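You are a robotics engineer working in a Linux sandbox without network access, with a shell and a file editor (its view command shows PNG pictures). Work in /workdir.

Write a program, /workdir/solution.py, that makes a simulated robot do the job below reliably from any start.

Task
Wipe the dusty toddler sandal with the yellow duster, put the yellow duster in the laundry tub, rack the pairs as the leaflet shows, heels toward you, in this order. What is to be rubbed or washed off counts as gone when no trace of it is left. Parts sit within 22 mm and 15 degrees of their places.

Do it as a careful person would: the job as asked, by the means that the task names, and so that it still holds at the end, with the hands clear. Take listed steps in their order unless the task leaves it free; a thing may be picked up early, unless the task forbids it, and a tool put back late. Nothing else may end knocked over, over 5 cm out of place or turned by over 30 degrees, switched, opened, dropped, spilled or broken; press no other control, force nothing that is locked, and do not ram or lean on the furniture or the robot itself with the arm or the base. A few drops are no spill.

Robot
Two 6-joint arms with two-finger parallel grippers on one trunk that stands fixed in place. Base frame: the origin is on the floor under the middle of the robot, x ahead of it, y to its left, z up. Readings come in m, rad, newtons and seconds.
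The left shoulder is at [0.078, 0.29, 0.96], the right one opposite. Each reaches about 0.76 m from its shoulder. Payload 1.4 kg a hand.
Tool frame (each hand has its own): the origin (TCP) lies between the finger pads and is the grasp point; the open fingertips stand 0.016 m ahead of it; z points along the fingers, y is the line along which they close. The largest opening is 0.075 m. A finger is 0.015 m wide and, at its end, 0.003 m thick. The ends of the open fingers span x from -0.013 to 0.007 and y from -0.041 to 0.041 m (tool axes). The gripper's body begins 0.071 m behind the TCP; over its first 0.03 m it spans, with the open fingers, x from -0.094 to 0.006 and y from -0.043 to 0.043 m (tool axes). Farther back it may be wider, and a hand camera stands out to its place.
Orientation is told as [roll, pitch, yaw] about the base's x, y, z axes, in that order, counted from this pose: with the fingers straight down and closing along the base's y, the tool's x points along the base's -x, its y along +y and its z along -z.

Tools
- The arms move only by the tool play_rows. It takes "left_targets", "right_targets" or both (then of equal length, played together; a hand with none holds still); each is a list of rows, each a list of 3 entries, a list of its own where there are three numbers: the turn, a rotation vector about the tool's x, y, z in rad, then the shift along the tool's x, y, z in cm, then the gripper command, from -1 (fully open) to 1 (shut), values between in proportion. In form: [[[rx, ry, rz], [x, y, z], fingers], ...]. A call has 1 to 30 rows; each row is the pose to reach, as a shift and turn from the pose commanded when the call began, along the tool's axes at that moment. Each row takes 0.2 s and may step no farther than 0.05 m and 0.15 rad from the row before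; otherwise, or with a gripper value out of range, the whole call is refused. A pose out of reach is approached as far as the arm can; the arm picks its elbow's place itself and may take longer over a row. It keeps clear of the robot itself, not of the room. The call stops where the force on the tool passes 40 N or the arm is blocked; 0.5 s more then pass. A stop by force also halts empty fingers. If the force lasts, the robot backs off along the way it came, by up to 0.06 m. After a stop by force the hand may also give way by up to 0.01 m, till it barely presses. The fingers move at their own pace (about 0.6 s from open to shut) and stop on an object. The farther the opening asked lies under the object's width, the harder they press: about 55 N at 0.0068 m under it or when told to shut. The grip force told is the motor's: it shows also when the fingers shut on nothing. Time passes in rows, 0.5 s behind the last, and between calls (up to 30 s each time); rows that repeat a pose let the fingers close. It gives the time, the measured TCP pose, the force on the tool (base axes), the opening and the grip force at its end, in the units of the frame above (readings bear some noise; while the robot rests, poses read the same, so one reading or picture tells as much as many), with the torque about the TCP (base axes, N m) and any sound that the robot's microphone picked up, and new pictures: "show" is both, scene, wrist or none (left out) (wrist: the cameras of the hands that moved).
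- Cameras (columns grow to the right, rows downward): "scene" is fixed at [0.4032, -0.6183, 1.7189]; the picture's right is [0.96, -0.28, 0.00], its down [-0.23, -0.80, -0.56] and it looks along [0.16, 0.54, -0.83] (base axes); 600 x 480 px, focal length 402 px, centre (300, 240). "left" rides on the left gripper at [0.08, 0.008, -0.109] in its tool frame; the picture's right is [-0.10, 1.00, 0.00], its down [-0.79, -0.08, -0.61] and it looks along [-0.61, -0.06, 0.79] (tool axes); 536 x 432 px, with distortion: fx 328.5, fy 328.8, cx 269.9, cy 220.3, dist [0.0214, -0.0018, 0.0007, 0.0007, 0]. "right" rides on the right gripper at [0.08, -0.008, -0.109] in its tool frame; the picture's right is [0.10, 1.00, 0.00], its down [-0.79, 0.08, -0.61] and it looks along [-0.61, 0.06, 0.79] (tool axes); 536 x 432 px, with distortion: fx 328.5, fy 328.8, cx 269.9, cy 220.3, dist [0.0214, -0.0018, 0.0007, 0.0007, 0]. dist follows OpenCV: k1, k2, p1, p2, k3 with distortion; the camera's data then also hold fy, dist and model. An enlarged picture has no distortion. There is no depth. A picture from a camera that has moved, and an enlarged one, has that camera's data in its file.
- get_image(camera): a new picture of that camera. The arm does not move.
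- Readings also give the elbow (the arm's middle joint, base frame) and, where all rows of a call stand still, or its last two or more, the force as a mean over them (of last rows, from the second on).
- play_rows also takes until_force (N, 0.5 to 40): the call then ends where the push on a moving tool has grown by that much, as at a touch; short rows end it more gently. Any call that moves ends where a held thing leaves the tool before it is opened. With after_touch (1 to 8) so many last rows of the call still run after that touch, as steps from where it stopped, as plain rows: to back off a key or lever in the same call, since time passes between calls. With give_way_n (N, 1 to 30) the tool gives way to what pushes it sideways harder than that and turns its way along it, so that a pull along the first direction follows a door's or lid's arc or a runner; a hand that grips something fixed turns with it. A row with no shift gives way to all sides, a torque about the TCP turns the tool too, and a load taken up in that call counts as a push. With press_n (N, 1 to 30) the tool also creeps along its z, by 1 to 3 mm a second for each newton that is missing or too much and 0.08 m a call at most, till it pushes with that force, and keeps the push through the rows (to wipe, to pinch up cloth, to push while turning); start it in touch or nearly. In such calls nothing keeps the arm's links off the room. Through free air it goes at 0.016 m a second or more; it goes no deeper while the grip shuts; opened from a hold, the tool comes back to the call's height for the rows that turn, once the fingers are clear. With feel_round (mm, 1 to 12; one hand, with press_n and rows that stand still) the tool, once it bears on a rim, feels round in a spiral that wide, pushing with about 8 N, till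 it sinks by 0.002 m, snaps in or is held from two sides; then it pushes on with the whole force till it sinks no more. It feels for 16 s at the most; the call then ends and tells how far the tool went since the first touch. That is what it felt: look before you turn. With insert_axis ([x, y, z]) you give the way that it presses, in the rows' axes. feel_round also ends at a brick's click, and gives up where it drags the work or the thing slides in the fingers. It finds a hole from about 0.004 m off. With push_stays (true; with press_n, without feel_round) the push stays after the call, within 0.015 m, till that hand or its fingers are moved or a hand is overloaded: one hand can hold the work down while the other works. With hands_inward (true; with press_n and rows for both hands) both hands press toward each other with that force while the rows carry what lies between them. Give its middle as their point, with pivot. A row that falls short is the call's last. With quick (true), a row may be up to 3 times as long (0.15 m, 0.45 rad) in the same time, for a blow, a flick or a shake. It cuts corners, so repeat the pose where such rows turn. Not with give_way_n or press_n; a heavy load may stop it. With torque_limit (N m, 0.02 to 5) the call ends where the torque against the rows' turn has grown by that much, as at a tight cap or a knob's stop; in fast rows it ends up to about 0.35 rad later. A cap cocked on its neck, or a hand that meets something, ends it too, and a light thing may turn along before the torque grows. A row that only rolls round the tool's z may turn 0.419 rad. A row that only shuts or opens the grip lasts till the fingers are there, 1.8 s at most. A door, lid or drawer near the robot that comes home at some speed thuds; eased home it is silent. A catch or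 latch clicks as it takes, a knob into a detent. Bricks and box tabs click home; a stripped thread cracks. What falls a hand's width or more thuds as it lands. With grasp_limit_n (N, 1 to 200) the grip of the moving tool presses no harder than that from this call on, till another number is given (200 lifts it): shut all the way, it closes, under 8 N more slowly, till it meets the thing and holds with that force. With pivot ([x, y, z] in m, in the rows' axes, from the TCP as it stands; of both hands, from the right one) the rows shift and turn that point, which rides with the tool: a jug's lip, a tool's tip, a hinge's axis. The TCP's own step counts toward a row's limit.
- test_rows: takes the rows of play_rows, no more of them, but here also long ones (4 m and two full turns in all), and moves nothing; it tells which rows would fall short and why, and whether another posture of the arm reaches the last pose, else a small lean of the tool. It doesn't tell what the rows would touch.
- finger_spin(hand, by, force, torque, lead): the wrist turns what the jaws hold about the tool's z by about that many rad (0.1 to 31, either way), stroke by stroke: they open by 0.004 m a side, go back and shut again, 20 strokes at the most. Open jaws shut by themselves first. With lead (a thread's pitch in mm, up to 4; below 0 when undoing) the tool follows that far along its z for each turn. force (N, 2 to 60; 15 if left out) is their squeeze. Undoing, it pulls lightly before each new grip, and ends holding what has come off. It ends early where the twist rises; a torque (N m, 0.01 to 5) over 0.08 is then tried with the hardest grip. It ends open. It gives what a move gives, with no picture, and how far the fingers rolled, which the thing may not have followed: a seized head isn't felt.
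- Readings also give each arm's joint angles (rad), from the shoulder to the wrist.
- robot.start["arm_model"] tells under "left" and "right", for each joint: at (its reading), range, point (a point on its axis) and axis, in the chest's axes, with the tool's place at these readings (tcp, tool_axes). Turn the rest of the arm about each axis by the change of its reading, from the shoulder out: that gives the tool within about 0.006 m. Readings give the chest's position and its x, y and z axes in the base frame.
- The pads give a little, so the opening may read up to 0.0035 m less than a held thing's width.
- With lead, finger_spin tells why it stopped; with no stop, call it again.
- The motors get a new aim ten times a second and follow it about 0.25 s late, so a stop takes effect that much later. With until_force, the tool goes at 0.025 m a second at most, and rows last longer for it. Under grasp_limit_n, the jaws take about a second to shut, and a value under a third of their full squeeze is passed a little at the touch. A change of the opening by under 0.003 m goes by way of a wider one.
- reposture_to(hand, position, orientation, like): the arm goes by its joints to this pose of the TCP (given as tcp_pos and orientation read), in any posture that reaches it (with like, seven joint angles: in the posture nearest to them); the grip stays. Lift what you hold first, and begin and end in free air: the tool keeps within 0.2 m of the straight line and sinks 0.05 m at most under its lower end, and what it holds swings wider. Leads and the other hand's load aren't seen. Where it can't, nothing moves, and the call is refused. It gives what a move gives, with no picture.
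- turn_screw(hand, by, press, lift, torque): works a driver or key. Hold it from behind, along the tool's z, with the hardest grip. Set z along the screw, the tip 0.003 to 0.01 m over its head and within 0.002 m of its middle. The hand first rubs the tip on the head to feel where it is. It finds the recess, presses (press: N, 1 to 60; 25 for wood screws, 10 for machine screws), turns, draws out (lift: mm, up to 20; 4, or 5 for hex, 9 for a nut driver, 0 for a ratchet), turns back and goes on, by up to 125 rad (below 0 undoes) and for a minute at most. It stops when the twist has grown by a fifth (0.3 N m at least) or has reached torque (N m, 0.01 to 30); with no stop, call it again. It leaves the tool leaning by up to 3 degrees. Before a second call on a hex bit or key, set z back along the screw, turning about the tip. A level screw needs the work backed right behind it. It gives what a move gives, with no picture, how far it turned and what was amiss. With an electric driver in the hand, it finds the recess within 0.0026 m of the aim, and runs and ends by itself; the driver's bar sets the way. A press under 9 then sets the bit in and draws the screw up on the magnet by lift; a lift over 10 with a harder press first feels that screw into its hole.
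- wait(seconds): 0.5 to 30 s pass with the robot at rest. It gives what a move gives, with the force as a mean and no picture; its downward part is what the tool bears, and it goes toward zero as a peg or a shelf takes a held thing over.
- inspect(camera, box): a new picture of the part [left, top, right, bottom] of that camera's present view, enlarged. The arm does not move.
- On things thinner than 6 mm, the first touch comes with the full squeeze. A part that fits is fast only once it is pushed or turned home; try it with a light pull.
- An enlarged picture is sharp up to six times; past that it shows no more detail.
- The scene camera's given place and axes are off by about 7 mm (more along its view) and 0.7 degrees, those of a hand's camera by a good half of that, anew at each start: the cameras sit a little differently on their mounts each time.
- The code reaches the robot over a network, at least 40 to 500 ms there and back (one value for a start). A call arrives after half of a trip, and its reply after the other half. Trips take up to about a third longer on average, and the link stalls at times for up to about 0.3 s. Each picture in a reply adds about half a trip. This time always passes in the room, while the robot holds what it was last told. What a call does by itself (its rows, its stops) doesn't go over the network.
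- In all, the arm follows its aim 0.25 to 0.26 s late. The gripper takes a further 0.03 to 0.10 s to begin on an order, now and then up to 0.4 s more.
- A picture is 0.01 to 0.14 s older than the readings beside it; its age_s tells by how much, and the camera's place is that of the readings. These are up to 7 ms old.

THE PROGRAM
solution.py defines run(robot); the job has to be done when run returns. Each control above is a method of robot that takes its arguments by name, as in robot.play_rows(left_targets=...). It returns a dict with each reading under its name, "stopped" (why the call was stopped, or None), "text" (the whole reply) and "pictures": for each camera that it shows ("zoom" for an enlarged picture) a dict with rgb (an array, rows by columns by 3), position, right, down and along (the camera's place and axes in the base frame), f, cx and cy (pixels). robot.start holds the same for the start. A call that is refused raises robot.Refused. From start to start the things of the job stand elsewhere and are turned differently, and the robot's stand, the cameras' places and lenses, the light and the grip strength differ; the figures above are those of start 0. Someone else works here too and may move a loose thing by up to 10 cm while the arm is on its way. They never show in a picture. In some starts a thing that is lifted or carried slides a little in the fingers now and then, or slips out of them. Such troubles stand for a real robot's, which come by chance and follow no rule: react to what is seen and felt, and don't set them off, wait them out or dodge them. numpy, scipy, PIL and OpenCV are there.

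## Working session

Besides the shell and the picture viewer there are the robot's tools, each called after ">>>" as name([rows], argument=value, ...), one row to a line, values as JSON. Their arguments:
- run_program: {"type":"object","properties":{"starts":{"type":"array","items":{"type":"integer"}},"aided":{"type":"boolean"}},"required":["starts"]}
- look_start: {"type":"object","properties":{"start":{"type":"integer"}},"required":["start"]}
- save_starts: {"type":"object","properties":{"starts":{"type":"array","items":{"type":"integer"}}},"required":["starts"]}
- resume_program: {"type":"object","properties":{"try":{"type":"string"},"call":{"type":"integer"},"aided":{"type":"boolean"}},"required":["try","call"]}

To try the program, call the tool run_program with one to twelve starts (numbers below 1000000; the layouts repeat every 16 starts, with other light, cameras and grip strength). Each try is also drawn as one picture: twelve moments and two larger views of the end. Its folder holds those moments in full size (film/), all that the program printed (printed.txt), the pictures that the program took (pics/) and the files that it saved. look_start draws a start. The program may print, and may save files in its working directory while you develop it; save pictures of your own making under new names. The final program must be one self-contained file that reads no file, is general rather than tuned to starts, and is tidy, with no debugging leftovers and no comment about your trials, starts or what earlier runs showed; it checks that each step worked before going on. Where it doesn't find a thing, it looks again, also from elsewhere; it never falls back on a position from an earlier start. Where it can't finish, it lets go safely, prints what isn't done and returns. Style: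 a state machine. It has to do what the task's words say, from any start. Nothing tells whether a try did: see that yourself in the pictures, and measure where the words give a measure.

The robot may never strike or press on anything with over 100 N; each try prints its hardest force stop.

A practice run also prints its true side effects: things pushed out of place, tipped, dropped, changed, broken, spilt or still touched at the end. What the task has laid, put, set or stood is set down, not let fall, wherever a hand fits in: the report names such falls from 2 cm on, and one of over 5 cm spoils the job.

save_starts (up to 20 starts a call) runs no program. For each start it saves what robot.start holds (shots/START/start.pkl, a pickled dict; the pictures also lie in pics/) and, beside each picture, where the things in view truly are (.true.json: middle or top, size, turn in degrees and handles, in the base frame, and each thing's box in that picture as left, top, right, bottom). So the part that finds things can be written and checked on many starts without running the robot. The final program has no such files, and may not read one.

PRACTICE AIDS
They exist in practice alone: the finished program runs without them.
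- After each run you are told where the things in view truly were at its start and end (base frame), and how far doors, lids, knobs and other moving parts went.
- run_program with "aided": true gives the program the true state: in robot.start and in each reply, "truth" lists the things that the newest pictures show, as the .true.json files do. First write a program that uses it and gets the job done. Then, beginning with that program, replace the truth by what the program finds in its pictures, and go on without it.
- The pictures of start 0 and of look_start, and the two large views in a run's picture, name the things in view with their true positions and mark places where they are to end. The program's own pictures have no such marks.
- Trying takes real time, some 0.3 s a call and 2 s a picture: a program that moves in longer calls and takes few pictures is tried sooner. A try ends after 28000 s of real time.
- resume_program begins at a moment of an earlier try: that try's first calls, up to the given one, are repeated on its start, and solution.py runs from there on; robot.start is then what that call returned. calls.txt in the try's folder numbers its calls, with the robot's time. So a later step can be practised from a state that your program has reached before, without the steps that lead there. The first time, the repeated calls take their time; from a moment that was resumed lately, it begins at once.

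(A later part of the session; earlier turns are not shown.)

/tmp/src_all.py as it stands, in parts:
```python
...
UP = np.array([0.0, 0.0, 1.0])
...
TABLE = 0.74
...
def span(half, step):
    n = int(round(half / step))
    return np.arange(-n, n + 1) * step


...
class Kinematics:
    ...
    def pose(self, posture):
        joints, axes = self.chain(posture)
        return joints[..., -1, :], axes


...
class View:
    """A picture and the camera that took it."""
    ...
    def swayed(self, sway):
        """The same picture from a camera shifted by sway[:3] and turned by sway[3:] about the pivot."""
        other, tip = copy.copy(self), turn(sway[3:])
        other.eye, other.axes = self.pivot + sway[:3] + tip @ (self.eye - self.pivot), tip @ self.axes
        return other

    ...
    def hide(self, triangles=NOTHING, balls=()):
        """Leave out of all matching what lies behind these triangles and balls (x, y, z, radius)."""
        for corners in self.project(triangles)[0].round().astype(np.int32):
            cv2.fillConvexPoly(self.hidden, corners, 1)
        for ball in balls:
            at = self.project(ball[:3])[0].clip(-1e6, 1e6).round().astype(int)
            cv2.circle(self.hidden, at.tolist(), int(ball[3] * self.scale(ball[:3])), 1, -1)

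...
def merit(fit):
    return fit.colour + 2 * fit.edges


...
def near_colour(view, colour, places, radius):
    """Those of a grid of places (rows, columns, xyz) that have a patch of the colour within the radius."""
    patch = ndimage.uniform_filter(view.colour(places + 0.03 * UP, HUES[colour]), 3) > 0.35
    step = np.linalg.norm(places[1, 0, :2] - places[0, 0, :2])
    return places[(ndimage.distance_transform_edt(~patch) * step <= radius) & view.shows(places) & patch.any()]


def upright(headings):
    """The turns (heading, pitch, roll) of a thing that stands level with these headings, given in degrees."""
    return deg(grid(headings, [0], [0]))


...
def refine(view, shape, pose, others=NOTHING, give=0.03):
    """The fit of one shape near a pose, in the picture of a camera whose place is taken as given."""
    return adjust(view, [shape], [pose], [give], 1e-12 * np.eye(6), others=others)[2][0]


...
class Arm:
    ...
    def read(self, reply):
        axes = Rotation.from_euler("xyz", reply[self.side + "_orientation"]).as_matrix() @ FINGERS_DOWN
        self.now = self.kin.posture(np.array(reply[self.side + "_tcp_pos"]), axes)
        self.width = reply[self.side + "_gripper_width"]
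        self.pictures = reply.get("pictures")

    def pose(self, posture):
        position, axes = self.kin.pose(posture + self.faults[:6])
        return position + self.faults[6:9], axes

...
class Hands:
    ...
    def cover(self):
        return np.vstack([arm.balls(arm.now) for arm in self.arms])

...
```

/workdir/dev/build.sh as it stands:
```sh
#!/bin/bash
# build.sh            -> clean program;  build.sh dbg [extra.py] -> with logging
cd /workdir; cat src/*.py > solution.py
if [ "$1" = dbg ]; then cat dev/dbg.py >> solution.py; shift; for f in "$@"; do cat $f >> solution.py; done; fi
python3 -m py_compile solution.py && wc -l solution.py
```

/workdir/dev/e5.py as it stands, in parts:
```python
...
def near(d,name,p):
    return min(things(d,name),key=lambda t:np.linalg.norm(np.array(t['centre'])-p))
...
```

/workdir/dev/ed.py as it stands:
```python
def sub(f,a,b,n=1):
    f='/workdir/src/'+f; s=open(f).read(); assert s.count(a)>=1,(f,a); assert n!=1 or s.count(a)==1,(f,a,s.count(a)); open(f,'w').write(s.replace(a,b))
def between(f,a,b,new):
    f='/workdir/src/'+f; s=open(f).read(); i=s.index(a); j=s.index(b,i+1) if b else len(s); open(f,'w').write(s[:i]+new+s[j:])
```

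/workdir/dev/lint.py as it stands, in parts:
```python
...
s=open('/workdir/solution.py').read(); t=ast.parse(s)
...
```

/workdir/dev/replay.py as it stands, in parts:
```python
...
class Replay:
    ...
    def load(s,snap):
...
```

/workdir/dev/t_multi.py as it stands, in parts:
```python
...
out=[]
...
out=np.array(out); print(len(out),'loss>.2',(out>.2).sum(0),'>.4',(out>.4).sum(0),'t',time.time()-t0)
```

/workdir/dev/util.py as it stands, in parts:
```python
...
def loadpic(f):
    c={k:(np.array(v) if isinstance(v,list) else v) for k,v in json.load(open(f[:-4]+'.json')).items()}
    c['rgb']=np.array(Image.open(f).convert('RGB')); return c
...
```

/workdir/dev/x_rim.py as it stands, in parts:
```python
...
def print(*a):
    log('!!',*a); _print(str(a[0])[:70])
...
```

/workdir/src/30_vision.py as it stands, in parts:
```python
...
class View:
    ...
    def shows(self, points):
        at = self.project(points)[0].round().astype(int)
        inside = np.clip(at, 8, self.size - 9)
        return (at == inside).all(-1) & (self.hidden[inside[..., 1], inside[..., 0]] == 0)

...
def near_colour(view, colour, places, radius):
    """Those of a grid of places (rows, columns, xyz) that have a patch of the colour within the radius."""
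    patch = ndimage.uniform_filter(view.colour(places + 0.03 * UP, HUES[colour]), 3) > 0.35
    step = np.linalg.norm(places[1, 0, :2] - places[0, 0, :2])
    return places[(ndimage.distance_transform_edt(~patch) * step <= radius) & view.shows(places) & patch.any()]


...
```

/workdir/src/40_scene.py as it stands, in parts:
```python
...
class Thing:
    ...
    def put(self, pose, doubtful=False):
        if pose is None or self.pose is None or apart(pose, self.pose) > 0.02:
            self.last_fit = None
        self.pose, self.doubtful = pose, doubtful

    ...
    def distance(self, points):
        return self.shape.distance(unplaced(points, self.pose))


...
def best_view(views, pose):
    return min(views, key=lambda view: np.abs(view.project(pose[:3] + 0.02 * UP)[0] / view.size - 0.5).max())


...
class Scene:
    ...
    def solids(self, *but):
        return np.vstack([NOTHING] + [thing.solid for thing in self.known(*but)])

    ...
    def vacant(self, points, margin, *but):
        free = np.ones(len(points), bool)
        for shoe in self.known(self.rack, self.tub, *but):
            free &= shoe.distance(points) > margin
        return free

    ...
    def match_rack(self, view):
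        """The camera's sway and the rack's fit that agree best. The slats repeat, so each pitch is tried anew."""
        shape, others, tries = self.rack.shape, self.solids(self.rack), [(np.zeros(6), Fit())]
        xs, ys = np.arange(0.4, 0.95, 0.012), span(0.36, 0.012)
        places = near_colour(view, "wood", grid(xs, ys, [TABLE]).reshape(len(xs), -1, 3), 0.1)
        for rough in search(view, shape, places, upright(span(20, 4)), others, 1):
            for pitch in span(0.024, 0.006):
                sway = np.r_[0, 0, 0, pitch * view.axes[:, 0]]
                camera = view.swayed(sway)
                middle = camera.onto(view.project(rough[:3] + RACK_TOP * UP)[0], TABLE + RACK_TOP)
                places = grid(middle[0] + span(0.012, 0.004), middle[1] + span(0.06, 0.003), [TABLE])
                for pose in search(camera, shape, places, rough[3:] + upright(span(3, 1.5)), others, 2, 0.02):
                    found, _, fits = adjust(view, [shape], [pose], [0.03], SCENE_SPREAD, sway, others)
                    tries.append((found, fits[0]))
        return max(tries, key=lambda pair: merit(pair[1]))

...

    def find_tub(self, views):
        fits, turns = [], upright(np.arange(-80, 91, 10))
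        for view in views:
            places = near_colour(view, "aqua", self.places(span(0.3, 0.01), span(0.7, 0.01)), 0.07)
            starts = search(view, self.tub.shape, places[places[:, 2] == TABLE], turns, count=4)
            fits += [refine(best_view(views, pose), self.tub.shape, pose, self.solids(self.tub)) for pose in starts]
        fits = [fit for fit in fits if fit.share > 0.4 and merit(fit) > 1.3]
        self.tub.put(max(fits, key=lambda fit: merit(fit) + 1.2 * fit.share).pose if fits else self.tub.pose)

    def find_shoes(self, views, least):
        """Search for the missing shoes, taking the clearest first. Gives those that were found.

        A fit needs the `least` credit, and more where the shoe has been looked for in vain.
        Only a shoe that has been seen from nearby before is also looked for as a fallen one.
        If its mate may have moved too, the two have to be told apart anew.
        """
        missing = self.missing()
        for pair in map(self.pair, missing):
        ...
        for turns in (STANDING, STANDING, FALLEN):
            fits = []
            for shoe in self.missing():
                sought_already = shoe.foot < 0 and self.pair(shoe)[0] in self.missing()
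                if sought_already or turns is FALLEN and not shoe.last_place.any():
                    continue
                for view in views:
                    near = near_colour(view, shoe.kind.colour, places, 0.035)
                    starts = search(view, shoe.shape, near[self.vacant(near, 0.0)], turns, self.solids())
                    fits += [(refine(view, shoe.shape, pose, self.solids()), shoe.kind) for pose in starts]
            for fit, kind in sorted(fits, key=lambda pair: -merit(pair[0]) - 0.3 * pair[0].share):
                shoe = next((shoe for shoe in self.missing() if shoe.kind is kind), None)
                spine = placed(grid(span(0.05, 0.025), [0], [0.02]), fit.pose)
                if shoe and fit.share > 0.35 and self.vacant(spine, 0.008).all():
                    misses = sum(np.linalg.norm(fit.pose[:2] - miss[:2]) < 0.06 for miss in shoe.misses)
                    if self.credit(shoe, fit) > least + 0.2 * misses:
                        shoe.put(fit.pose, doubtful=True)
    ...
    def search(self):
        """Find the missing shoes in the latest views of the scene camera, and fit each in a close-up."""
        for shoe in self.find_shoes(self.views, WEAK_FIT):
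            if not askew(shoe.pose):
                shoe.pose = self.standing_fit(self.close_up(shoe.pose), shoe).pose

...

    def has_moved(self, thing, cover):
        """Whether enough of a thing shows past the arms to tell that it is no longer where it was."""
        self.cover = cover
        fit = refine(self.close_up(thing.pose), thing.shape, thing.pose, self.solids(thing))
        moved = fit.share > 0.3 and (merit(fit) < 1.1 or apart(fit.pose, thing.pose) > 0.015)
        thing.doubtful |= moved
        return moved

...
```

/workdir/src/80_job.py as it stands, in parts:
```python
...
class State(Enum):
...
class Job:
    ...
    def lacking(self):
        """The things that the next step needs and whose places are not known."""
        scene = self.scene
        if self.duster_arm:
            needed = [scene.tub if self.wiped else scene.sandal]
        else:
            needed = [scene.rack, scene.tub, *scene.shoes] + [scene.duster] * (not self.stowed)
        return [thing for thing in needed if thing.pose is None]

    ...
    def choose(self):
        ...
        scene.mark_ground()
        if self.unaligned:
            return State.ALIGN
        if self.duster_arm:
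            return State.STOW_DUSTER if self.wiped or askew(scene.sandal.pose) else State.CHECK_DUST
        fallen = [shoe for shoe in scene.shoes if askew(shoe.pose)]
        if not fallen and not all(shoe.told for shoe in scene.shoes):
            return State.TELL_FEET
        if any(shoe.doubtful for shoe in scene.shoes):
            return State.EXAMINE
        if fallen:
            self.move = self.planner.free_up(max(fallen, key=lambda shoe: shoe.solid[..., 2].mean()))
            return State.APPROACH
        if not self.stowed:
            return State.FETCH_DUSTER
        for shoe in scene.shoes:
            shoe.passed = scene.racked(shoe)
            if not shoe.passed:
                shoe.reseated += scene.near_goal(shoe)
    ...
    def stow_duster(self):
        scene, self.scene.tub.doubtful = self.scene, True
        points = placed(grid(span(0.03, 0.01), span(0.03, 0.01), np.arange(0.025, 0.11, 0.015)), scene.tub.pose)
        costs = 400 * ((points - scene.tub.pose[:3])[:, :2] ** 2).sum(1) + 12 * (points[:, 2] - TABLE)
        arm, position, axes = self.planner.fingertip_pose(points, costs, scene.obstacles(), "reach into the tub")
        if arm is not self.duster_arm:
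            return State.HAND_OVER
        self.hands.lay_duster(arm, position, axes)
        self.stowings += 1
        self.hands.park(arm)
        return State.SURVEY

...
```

View /workdir/dev/a.png

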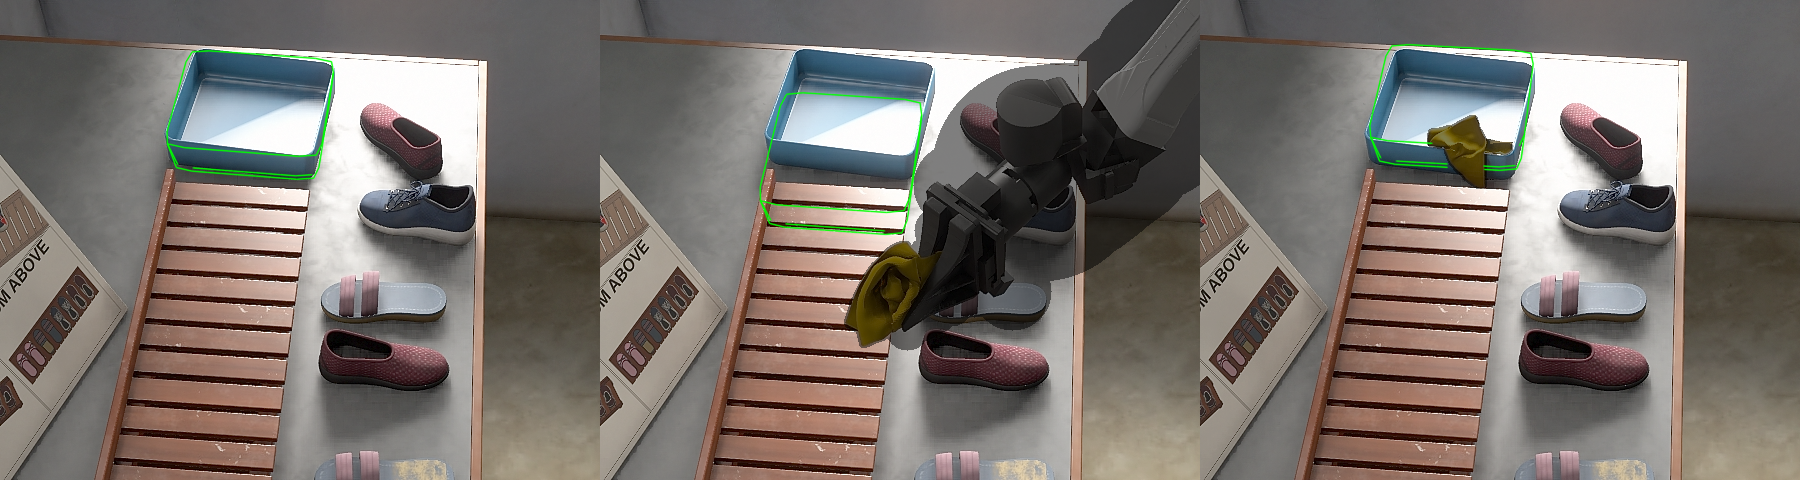

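```bash
cd /workdir; python3 - <<'E'
exec(open('dev/ed.py').read())
between('40_scene.py','    def find_tub(','    def find_shoes(','''    def find_tub(self, views):
        fits, places, turns = [], self.places(span(0.3, 0.01), span(0.7, 0.01)), upright(np.arange(-80, 91, 10))
        places[..., 2] = TABLE
        for view in views:
            starts = search(view, self.tub.shape, near_colour(view, "aqua", places, 0.07), turns, count=4)
            fits += [refine(best_view(views, pose), self.tub.shape, pose, self.solids(self.tub)) for pose in starts]
        fits = [fit for fit in fits if fit.share > 0.4 and fit.colour > 0.3 and merit(fit) > 1.3]
        self.tub.put(max(fits, key=lambda fit: merit(fit) + 1.2 * fit.share).pose if fits else self.tub.pose)

''')
sub('40_scene.py','''    def has_moved(self, thing''','''    def duster_on_shoe(self):
        return any((shoe.distance(self.cloth) < 0.015).sum() > 0.15 * len(self.cloth) for shoe in self.shoes)

    def has_moved(self, thing''')
sub('80_job.py','''        if any(shoe.doubtful for shoe in scene.shoes):
            return State.EXAMINE
        if fallen:''','''        if scene.sandal and not self.stowed and scene.duster_on_shoe():
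            return State.FETCH_DUSTER
        if any(shoe.doubtful for shoe in scene.shoes):
            return State.EXAMINE
        if fallen:''')
E
dev/build.sh && python3 dev/lint.py; cat > dev/t_tub4.py <<'E'
exec(open('/workdir/dev/replay.py').read())
for run in sorted(glob.glob('/workdir/runs/039*')+glob.glob('/workdir/runs/043*')):
    R=Replay(run); last=None; sc=R.scene; out=[]
    S=[s for s in R.snaps if isinstance(s['tag'],str)]
    for i,sn in enumerate(S):
        if not (sn['tag']=='CHOOSE' and S[i-1]['tag']=='SURVEY' and (S[i-2]['tag'] in('STOW_DUSTER','HAND_OVER','FETCH_DUSTER') or not out)): continue
        n=sn['n']; R.load(sn)
        if n not in R.P: continue
        V=[View(loadpic(R.P[k])).swayed(sn['sway']) for k in (n-1,n)]
        for v in V: v.hide(balls=R.job.hands.cover())
        if last is None: last=sc.tub.pose
        sc.tub.pose=None; sc.find_tub(V)
        out.append(S[i-2]['tag'][0]+('-' if sc.tub.pose is None else '%.0f'%(1000*np.linalg.norm(sc.tub.pose[:2]-last[:2]))))
    print(run[-11:],' '.join(out),flush=True)
E
OMP_NUM_THREADS=1 python3 dev/t_tub4.py
```

```text
2073 solution.py
unused ['_', 'align', 'approach', 'check_dust', 'choose', 'examine', 'fetch_duster', 'give_up', 'look_around', 'recover', 'stow_duster', 'tell_feet', 'unhook']
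undefined []
long lines []
blank runs []
039_start80 R0 F0 H0 S8
039_start81 R3 F3 H5 S3
039_start82 R0
039_start83 R0 F0 H0 S0
039_start84 R0 F2 H12 S0
039_start85 R0 F0 H0 S-
039_start86 R0 F1 H3 S32
039_start87 R0 F- H1 S67
039_start88 R0 F0 H3 S15
039_start89 R0 F0 H0 S0
039_start90 R0 F0 H0 S31
039_start91 R0 F0 H0 S31
043_start93 R0 F0 H0 S9
043_start94 R0 F0 H1 S14 F12 S1 F0 S0 F- S51 F2 S1
043_start96 R0 F0 H0 S19 F19 S19 F19 S19 F21 S19
043_start97 R0 F- H0 S1 F0 S4 F6 S13 F4 S7
043_start98 R0 F0 H0 S1 F0 S1 F0 S0 F0 S6
043_start99 R0 F0 H0 S0
```

```bash
cd /workdir; python3 - <<'E'
exec(open('dev/ed.py').read())
sub('80_job.py',"        scene, self.scene.tub.doubtful = self.scene, True\n","        scene = self.scene\n")
sub('30_vision.py',"<= radius) & view.shows(places) & patch.any()]","<= radius) & patch.any()]")
sub('40_scene.py','''        for rough in search(view, shape, places, upright(span(20, 4)), others, 1):''','''        for rough in search(view, shape, places[view.shows(places)], upright(span(20, 4)), others, 1):''')
sub('40_scene.py','''                    starts = search(view, shoe.shape, near[self.vacant(near, 0.0)], turns, self.solids())''','''                    near = near[view.shows(near) & self.vacant(near, 0.0)]
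                    starts = search(view, shoe.shape, near, turns, self.solids())''')
between('40_scene.py','    def find_tub(','    def find_shoes(','''    def find_tub(self, views):
        """Search for the tub. It stays where it was unless it fits better elsewhere."""
        tub, places = self.tub, self.places(span(0.3, 0.01), span(0.7, 0.01)) * [1, 1, 0] + TABLE * UP
        starts, turns = [tub.pose] * (tub.pose is not None), upright(np.arange(-80, 91, 10))
        for view in views:
            starts += search(view, tub.shape, near_colour(view, "aqua", places, 0.07), turns, count=4)
        fits = [refine(best_view(views, pose), tub.shape, pose, self.solids(tub)) for pose in starts]
        fits = [fit for fit in fits if fit.share > 0.4 and fit.colour > 0.3 and merit(fit) > 1.3]
        tub.put(max(fits, key=lambda fit: merit(fit) + 1.2 * fit.share).pose if fits else tub.pose)

''')
E
dev/build.sh && python3 dev/lint.py; OMP_NUM_THREADS=1 python3 dev/t_tub4.py
```

```text
2075 solution.py
unused ['_', 'align', 'approach', 'check_dust', 'choose', 'examine', 'fetch_duster', 'give_up', 'look_around', 'recover', 'stow_duster', 'tell_feet', 'unhook']
undefined []
long lines []
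blank runs []
039_start80 R0 F0 H0 S0
039_start81 R3 F3 H5 S6
039_start82 R0
039_start83 R0 F0 H0 S0
039_start84 R0 F2 H12 S0
039_start85 R0 F0 H0 S0
039_start86 R0 F1 H3 S0
039_start87 R0 F8 H1 S0
039_start88 R0 F0 H5 S0
039_start89 R0 F0 H0 S0
039_start90 R0 F0 H0 S0
039_start91 R0 F0 H0 S0
043_start93 R0 F0 H0 S0
043_start94 R0 F0 H1 S1 F6 S1 F0 S0 F- S0 F7 S1
043_start96 R0 F0 H0 S19 F19 S19 F19 S19 F21 S14
043_start97 R0 F- H0 S1 F0 S4 F6 S8 F4 S3
043_start98 R0 F0 H0 S1 F0 S1 F0 S0 F0 S0
043_start99 R0 F0 H0 S0
```

```bash
cd /workdir; rm -rf runs/04[23]_*/pics; dev/build.sh dbg
```

```text
2170 solution.py
```

>>> run_program(starts=[82,92,93,94,95,96,97,98,99,43,44,47], aided=true)

```text
start 82: the program ran to its end; ended at 719 s after 451 calls; force stops 0; side effects: none; picture: runs/044_start82/film.png
truly, at the start (base frame, m): yellow duster middle [0.732, 0.449, 0.751]; dusty toddler sandal middle [0.525, 0.122, 0.763], turned -79.0 degrees; tub top [0.784, -0.41, 0.744], turned -99.0 degrees; toddler clog middle [0.524, 0.219, 0.765], turned -89.0 degrees; toddler clog middle [0.528, 0.456, 0.765], turned 26.0 degrees; toddler sandal middle [0.543, -0.097, 0.763], turned -86.0 degrees; toddler trainer middle [0.533, -0.205, 0.775], turned -77.0 degrees; toddler trainer middle [0.534, 0.301, 0.775], turned -100.0 degrees; toddler slip-on middle [0.511, -0.378, 0.767], turned -68.0 degrees; toddler slip-on middle [0.522, -0.001, 0.767], turned 78.0 degrees
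truly, at the end (base frame, m): yellow duster middle [0.766, -0.397, 0.763]; dusty toddler sandal middle [0.714, 0.156, 0.803], turned -87.0 degrees; tub top [0.784, -0.41, 0.744], turned -99.0 degrees; toddler clog middle [0.702, 0.302, 0.805], turned -89.0 degrees; toddler clog middle [0.713, 0.236, 0.805], turned -89.0 degrees; toddler sandal middle [0.717, 0.084, 0.803], turned -89.0 degrees; toddler trainer middle [0.713, 0.009, 0.815], turned -89.0 degrees; toddler trainer middle [0.717, -0.057, 0.815], turned -89.0 degrees; toddler slip-on middle [0.719, -0.137, 0.807], turned -91.0 degrees; toddler slip-on middle [0.719, -0.204, 0.807], turned -89.0 degrees
Done.

start 92: the program ran to its end; ended at 731 s after 447 calls; force stops 0; side effects: none; picture: runs/044_start92/film.png
truly, at the start (base frame, m): yellow duster middle [0.732, 0.449, 0.751]; dusty toddler sandal middle [0.528, 0.122, 0.763], turned -102.0 degrees; tub top [0.783, -0.384, 0.744], turned -95.0 degrees; toddler clog middle [0.527, 0.219, 0.765], turned -90.0 degrees; toddler clog middle [0.58, 0.52, 0.765], turned -35.0 degrees; toddler sandal middle [0.52, -0.12, 0.763], turned 76.0 degrees; toddler trainer middle [0.538, -0.22, 0.775], turned -84.0 degrees; toddler trainer middle [0.53, 0.297, 0.775], turned -85.0 degrees; toddler slip-on middle [0.522, -0.379, 0.767], turned 86.0 degrees; toddler slip-on middle [0.528, 0.004, 0.767], turned -83.0 degrees
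truly, at the end (base frame, m): yellow duster middle [0.761, -0.376, 0.768]; dusty toddler sandal middle [0.718, 0.155, 0.803], turned -91.0 degrees; toddler clog middle [0.716, 0.306, 0.805], turned -90.0 degrees; toddler clog middle [0.716, 0.237, 0.805], turned -88.0 degrees; toddler sandal middle [0.718, 0.088, 0.803], turned -91.0 degrees; toddler trainer middle [0.72, 0.005, 0.815], turned -93.0 degrees; toddler trainer middle [0.715, -0.053, 0.815], turned -86.0 degrees; toddler slip-on middle [0.713, -0.135, 0.807], turned -90.0 degrees; toddler slip-on middle [0.717, -0.202, 0.807], turned -90.0 degrees
Done.

start 93: the program ran to its end; ended at 866 s after 424 calls; force stops 0; side effects: none; picture: runs/044_start93/film.png
truly, at the start (base frame, m): yellow duster middle [0.682, 0.399, 0.751]; dusty toddler sandal middle [0.488, 0.085, 0.763], turned -91.0 degrees; tub top [0.761, -0.43, 0.744], turned -75.0 degrees; toddler clog middle [0.491, 0.17, 0.765], turned -91.0 degrees; toddler clog middle [0.56, 0.486, 0.765], turned -9.0 degrees; toddler sandal middle [0.487, -0.14, 0.763], turned -84.0 degrees; toddler trainer middle [0.48, -0.297, 0.775], turned -61.0 degrees; toddler trainer middle [0.486, 0.255, 0.775], turned -90.0 degrees; toddler slip-on middle [0.553, -0.48, 0.767], turned 143.0 degrees; toddler slip-on middle [0.473, -0.038, 0.767], turned 67.0 degrees; toddler shoe rack middle [0.671, 0.0, 0.771], turned -90.0 degrees
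truly, at the end (base frame, m): yellow duster middle [0.766, -0.452, 0.758]; dusty toddler sandal middle [0.664, 0.105, 0.803], turned -89.0 degrees; tub top [0.761, -0.43, 0.744], turned -75.0 degrees; toddler clog middle [0.661, 0.251, 0.805], turned -89.0 degrees; toddler clog middle [0.665, 0.184, 0.805], turned -90.0 degrees; toddler sandal middle [0.662, 0.034, 0.803], turned -90.0 degrees; toddler trainer middle [0.662, -0.041, 0.815], turned -90.0 degrees; toddler trainer middle [0.66, -0.106, 0.815], turned -89.0 degrees; toddler slip-on middle [0.662, -0.183, 0.807], turned -89.0 degrees; toddler slip-on middle [0.663, -0.253, 0.807], turned -89.0 degrees
Done.

start 94: the program ran to its end; ended at 630 s after 397 calls; force stops 0; side effects: none; picture: runs/044_start94/film.png
truly, at the start (base frame, m): yellow duster middle [0.682, 0.399, 0.751]; dusty toddler sandal middle [0.472, 0.073, 0.763], turned -84.0 degrees; tub top [0.673, -0.444, 0.744], turned -95.0 degrees; toddler clog middle [0.469, 0.179, 0.765], turned -75.0 degrees; toddler clog middle [0.541, 0.473, 0.765], turned -63.0 degrees; toddler sandal middle [0.487, -0.162, 0.763], turned -88.0 degrees; toddler trainer middle [0.455, -0.293, 0.775], turned -100.0 degrees; toddler trainer middle [0.492, 0.295, 0.775], turned -109.0 degrees; toddler slip-on middle [0.482, -0.424, 0.767], turned -138.0 degrees; toddler slip-on middle [0.481, -0.071, 0.767], turned 90.0 degrees
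truly, at the end (base frame, m): yellow duster middle [0.7, -0.461, 0.759]; dusty toddler sandal middle [0.662, 0.104, 0.803], turned -88.0 degrees; tub top [0.673, -0.444, 0.744], turned -95.0 degrees; toddler clog middle [0.667, 0.249, 0.805], turned -89.0 degrees; toddler clog middle [0.665, 0.182, 0.805], turned -90.0 degrees; toddler sandal middle [0.664, 0.03, 0.803], turned -91.0 degrees; toddler trainer middle [0.659, -0.048, 0.815], turned -92.0 degrees; toddler trainer middle [0.659, -0.105, 0.815], turned -90.0 degrees; toddler slip-on middle [0.667, -0.185, 0.807], turned -89.0 degrees; toddler slip-on middle [0.664, -0.25, 0.807], turned -89.0 degrees
Done.

start 95: the program ran to its end; ended at 808 s after 417 calls; force stops 0; side effects: none; picture: runs/044_start95/film.png
truly, at the start (base frame, m): yellow duster middle [0.732, 0.449, 0.751]; dusty toddler sandal middle [0.527, 0.118, 0.763], turned -85.0 degrees; tub top [0.764, -0.381, 0.744], turned -93.0 degrees; toddler clog middle [0.514, 0.226, 0.765], turned -89.0 degrees; toddler clog middle [0.516, 0.527, 0.765], turned 6.0 degrees; toddler sandal middle [0.533, -0.149, 0.763], turned -90.0 degrees; toddler trainer middle [0.525, -0.235, 0.775], turned -92.0 degrees; toddler trainer middle [0.531, 0.311, 0.775], turned -89.0 degrees; toddler slip-on middle [0.533, -0.326, 0.767], turned 98.0 degrees; toddler slip-on middle [0.53, 0.018, 0.767], turned -97.0 degrees
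truly, at the end (base frame, m): yellow duster middle [0.754, -0.383, 0.761]; dusty toddler sandal middle [0.715, 0.154, 0.803], turned -89.0 degrees; tub top [0.764, -0.381, 0.744], turned -93.0 degrees; toddler clog middle [0.714, 0.303, 0.805], turned -88.0 degrees; toddler clog middle [0.713, 0.234, 0.805], turned -89.0 degrees; toddler sandal middle [0.715, 0.085, 0.803], turned -91.0 degrees; toddler trainer middle [0.714, 0.01, 0.815], turned -88.0 degrees; toddler trainer middle [0.715, -0.057, 0.815], turned -92.0 degrees; toddler slip-on middle [0.715, -0.135, 0.807], turned -91.0 degrees; toddler slip-on middle [0.714, -0.202, 0.807], turned -91.0 degrees
Done.

start 96: the program ran to its end; ended at 706 s after 425 calls; force stops 0; side effects: none; picture: runs/044_start96/film.png
truly, at the start (base frame, m): yellow duster middle [0.732, 0.449, 0.751]; dusty toddler sandal middle [0.521, 0.126, 0.763], turned -97.0 degrees; tub top [0.771, -0.413, 0.744], turned -70.0 degrees; toddler clog middle [0.52, 0.223, 0.765], turned -83.0 degrees; toddler clog middle [0.504, 0.455, 0.765], turned -33.0 degrees; toddler sandal middle [0.528, -0.106, 0.763], turned 67.0 degrees; toddler trainer middle [0.533, -0.252, 0.775], turned -93.0 degrees; toddler trainer middle [0.537, 0.326, 0.775], turned -94.0 degrees; toddler slip-on middle [0.544, -0.433, 0.767], turned 56.0 degrees; toddler slip-on middle [0.539, 0.028, 0.767], turned -101.0 degrees
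truly, at the end (base frame, m): yellow duster middle [0.779, -0.428, 0.765]; dusty toddler sandal middle [0.717, 0.155, 0.803], turned -89.0 degrees; tub top [0.771, -0.413, 0.744], turned -70.0 degrees; toddler clog middle [0.711, 0.302, 0.805], turned -90.0 degrees; toddler clog middle [0.713, 0.234, 0.805], turned -90.0 degrees; toddler sandal middle [0.715, 0.086, 0.803], turned -92.0 degrees; toddler trainer middle [0.713, 0.009, 0.815], turned -88.0 degrees; toddler trainer middle [0.711, -0.051, 0.815], turned -84.0 degrees; toddler slip-on middle [0.715, -0.139, 0.807], turned -90.0 degrees; toddler slip-on middle [0.715, -0.203, 0.807], turned -90.0 degrees
Done.

start 97: the program ran to its end; ended at 838 s after 501 calls; force stops 0; side effects: none; picture: runs/044_start97/film.png
truly, at the start (base frame, m): yellow duster middle [0.732, 0.449, 0.751]; dusty toddler sandal middle [0.529, 0.118, 0.763], turned -88.0 degrees; tub top [0.75, -0.403, 0.744], turned -61.0 degrees; toddler clog middle [0.549, 0.209, 0.765], turned -90.0 degrees; toddler clog middle [0.545, 0.459, 0.765], turned 58.0 degrees; toddler sandal middle [0.531, -0.112, 0.763], turned -94.0 degrees; toddler trainer middle [0.527, -0.207, 0.775], turned -99.0 degrees; toddler trainer middle [0.542, 0.339, 0.775], turned -99.0 degrees; toddler slip-on middle [0.467, -0.333, 0.767], turned 44.0 degrees; toddler slip-on middle [0.515, -0.019, 0.767], turned -92.0 degrees
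truly, at the end (base frame, m): yellow duster middle [0.735, -0.396, 0.759]; dusty toddler sandal middle [0.717, 0.156, 0.803], turned -87.0 degrees; toddler clog middle [0.712, 0.302, 0.805], turned -88.0 degrees; toddler clog middle [0.711, 0.233, 0.805], turned -90.0 degrees; toddler sandal middle [0.713, 0.089, 0.803], turned -90.0 degrees; toddler trainer middle [0.714, 0.007, 0.815], turned -92.0 degrees; toddler trainer middle [0.716, -0.051, 0.815], turned -85.0 degrees; toddler slip-on middle [0.72, -0.134, 0.807], turned -91.0 degrees; toddler slip-on middle [0.715, -0.203, 0.807], turned -91.0 degrees
Done.

start 98: the program ran to its end; ended at 862 s after 476 calls; force stops 0; side effects: none; picture: runs/044_start98/film.png
truly, at the start (base frame, m): yellow duster middle [0.732, 0.449, 0.751]; dusty toddler sandal middle [0.525, 0.122, 0.763], turned -79.0 degrees; tub top [0.784, -0.41, 0.744], turned -99.0 degrees; toddler clog middle [0.524, 0.219, 0.765], turned -89.0 degrees; toddler clog middle [0.528, 0.456, 0.765], turned 26.0 degrees; toddler sandal middle [0.543, -0.097, 0.763], turned -86.0 degrees; toddler trainer middle [0.533, -0.205, 0.775], turned -77.0 degrees; toddler trainer middle [0.534, 0.301, 0.775], turned -100.0 degrees; toddler slip-on middle [0.511, -0.378, 0.767], turned -68.0 degrees; toddler slip-on middle [0.522, -0.001, 0.767], turned 78.0 degrees
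truly, at the end (base frame, m): yellow duster middle [0.75, -0.386, 0.758]; dusty toddler sandal middle [0.716, 0.155, 0.803], turned -90.0 degrees; tub top [0.784, -0.41, 0.744], turned -99.0 degrees; toddler clog middle [0.715, 0.306, 0.805], turned -87.0 degrees; toddler clog middle [0.716, 0.236, 0.805], turned -89.0 degrees; toddler sandal middle [0.716, 0.087, 0.803], turned -89.0 degrees; toddler trainer middle [0.709, 0.01, 0.815], turned -89.0 degrees; toddler trainer middle [0.714, -0.056, 0.815], turned -86.0 degrees; toddler slip-on middle [0.719, -0.136, 0.807], turned -91.0 degrees; toddler slip-on middle [0.713, -0.203, 0.807], turned -88.0 degrees
Done.

start 99: the program ran to its end; ended at 690 s after 430 calls; force stops 0; side effects: none; picture: runs/044_start99/film.png
truly, at the start (base frame, m): yellow duster middle [0.732, 0.449, 0.751]; dusty toddler sandal middle [0.522, 0.124, 0.763], turned -88.0 degrees; tub top [0.761, -0.412, 0.744], turned -91.0 degrees; toddler clog middle [0.518, 0.228, 0.765], turned -92.0 degrees; toddler clog middle [0.5, 0.522, 0.765], turned -100.0 degrees; toddler sandal middle [0.497, -0.127, 0.763], turned -87.0 degrees; toddler trainer middle [0.529, -0.225, 0.775], turned -88.0 degrees; toddler trainer middle [0.522, 0.332, 0.775], turned -118.0 degrees; toddler slip-on middle [0.584, -0.383, 0.767], turned 151.0 degrees; toddler slip-on middle [0.517, 0.028, 0.767], turned -100.0 degrees
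truly, at the end (base frame, m): yellow duster middle [0.733, -0.42, 0.76]; dusty toddler sandal middle [0.717, 0.155, 0.803], turned -90.0 degrees; tub top [0.761, -0.412, 0.744], turned -91.0 degrees; toddler clog middle [0.715, 0.301, 0.805], turned -90.0 degrees; toddler clog middle [0.715, 0.235, 0.805], turned -90.0 degrees; toddler sandal middle [0.711, 0.086, 0.803], turned -90.0 degrees; toddler trainer middle [0.715, 0.012, 0.815], turned -89.0 degrees; toddler trainer middle [0.713, -0.056, 0.815], turned -88.0 degrees; toddler slip-on middle [0.715, -0.136, 0.807], turned -90.0 degrees; toddler slip-on middle [0.716, -0.204, 0.807], turned -90.0 degrees
Done.

start 43: the program ran to its end; ended at 644 s after 383 calls; force stops 0; side effects: none; picture: runs/044_start43/film.png
truly, at the start (base frame, m): yellow duster middle [0.632, 0.349, 0.751]; dusty toddler sandal middle [0.441, -0.016, 0.763], turned -94.0 degrees; tub top [0.756, -0.49, 0.744], turned -59.0 degrees; toddler clog middle [0.432, 0.125, 0.765], turned -71.0 degrees; toddler clog middle [0.447, 0.363, 0.765], turned -86.0 degrees; toddler sandal middle [0.394, -0.229, 0.763], turned 21.0 degrees; toddler trainer middle [0.483, -0.528, 0.775], turned -121.0 degrees; toddler trainer middle [0.421, 0.227, 0.775], turned 89.0 degrees; toddler slip-on middle [0.464, -0.416, 0.767], turned -92.0 degrees; toddler slip-on middle [0.423, -0.103, 0.767], turned 88.0 degrees; toddler shoe rack middle [0.621, -0.05, 0.771], turned -90.0 degrees
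truly, at the end (base frame, m): yellow duster middle [0.796, -0.514, 0.757]; dusty toddler sandal middle [0.611, 0.056, 0.803], turned -89.0 degrees; tub top [0.756, -0.49, 0.744], turned -59.0 degrees; toddler clog middle [0.613, 0.201, 0.805], turned -88.0 degrees; toddler clog middle [0.617, 0.137, 0.805], turned -90.0 degrees; toddler sandal middle [0.611, -0.017, 0.803], turned -92.0 degrees; toddler trainer middle [0.612, -0.092, 0.815], turned -89.0 degrees; toddler trainer middle [0.62, -0.155, 0.815], turned -90.0 degrees; toddler slip-on middle [0.612, -0.239, 0.807], turned -90.0 degrees; toddler slip-on middle [0.619, -0.302, 0.807], turned -89.0 degrees
Done.

start 44: the program ran to its end; ended at 738 s after 474 calls; force stops 0; side effects: none; picture: runs/044_start44/film.png
truly, at the start (base frame, m): yellow duster middle [0.732, 0.449, 0.751]; dusty toddler sandal middle [0.528, 0.122, 0.763], turned -102.0 degrees; tub top [0.783, -0.384, 0.744], turned -95.0 degrees; toddler clog middle [0.527, 0.219, 0.765], turned -90.0 degrees; toddler clog middle [0.58, 0.52, 0.765], turned -35.0 degrees; toddler sandal middle [0.52, -0.12, 0.763], turned 76.0 degrees; toddler trainer middle [0.538, -0.22, 0.775], turned -84.0 degrees; toddler trainer middle [0.53, 0.297, 0.775], turned -85.0 degrees; toddler slip-on middle [0.522, -0.379, 0.767], turned 86.0 degrees; toddler slip-on middle [0.528, 0.004, 0.767], turned -83.0 degrees
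truly, at the end (base frame, m): yellow duster middle [0.772, -0.414, 0.761]; dusty toddler sandal middle [0.715, 0.157, 0.803], turned -89.0 degrees; tub top [0.783, -0.384, 0.744], turned -95.0 degrees; toddler clog middle [0.716, 0.308, 0.805], turned -88.0 degrees; toddler clog middle [0.717, 0.237, 0.805], turned -89.0 degrees; toddler sandal middle [0.717, 0.088, 0.803], turned -91.0 degrees; toddler trainer middle [0.715, 0.005, 0.815], turned -95.0 degrees; toddler trainer middle [0.723, -0.054, 0.815], turned -88.0 degrees; toddler slip-on middle [0.718, -0.138, 0.807], turned -90.0 degrees; toddler slip-on middle [0.716, -0.205, 0.807], turned -90.0 degrees
PLACE: the left hand was stopped: stopped in row 9 (left hand): the held thing left the tool; the commanded pose is now the measured one
Done.

start 47: the program ran to its end; ended at 684 s after 430 calls; force stops 0; side effects: none; picture: runs/044_start47/film.png
truly, at the start (base frame, m): yellow duster middle [0.732, 0.449, 0.751]; dusty toddler sandal middle [0.527, 0.118, 0.763], turned -85.0 degrees; tub top [0.764, -0.381, 0.744], turned -93.0 degrees; toddler clog middle [0.514, 0.226, 0.765], turned -89.0 degrees; toddler clog middle [0.516, 0.527, 0.765], turned 6.0 degrees; toddler sandal middle [0.533, -0.149, 0.763], turned -90.0 degrees; toddler trainer middle [0.525, -0.235, 0.775], turned -92.0 degrees; toddler trainer middle [0.531, 0.311, 0.775], turned -89.0 degrees; toddler slip-on middle [0.533, -0.326, 0.767], turned 98.0 degrees; toddler slip-on middle [0.53, 0.018, 0.767], turned -97.0 degrees
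truly, at the end (base frame, m): yellow duster middle [0.738, -0.39, 0.767]; dusty toddler sandal middle [0.718, 0.155, 0.803], turned -87.0 degrees; toddler clog middle [0.714, 0.301, 0.805], turned -88.0 degrees; toddler clog middle [0.713, 0.233, 0.805], turned -91.0 degrees; toddler sandal middle [0.716, 0.083, 0.803], turned -89.0 degrees; toddler trainer middle [0.711, 0.007, 0.815], turned -91.0 degrees; toddler trainer middle [0.713, -0.06, 0.815], turned -91.0 degrees; toddler slip-on middle [0.717, -0.133, 0.807], turned -89.0 degrees; toddler slip-on middle [0.712, -0.203, 0.807], turned -91.0 degrees
Done.
```

```bash
cd /workdir && OMP_NUM_THREADS=1 python3 dev/final.py 'runs/044_*' ; dev/build.sh; python3 dev/lint.py; wc -l solution.py
```

```text
2075 solution.py
unused ['_', 'align', 'approach', 'check_dust', 'choose', 'examine', 'fetch_duster', 'give_up', 'look_around', 'recover', 'stow_duster', 'tell_feet', 'unhook']
undefined []
long lines []
blank runs []
2075 solution.py
```

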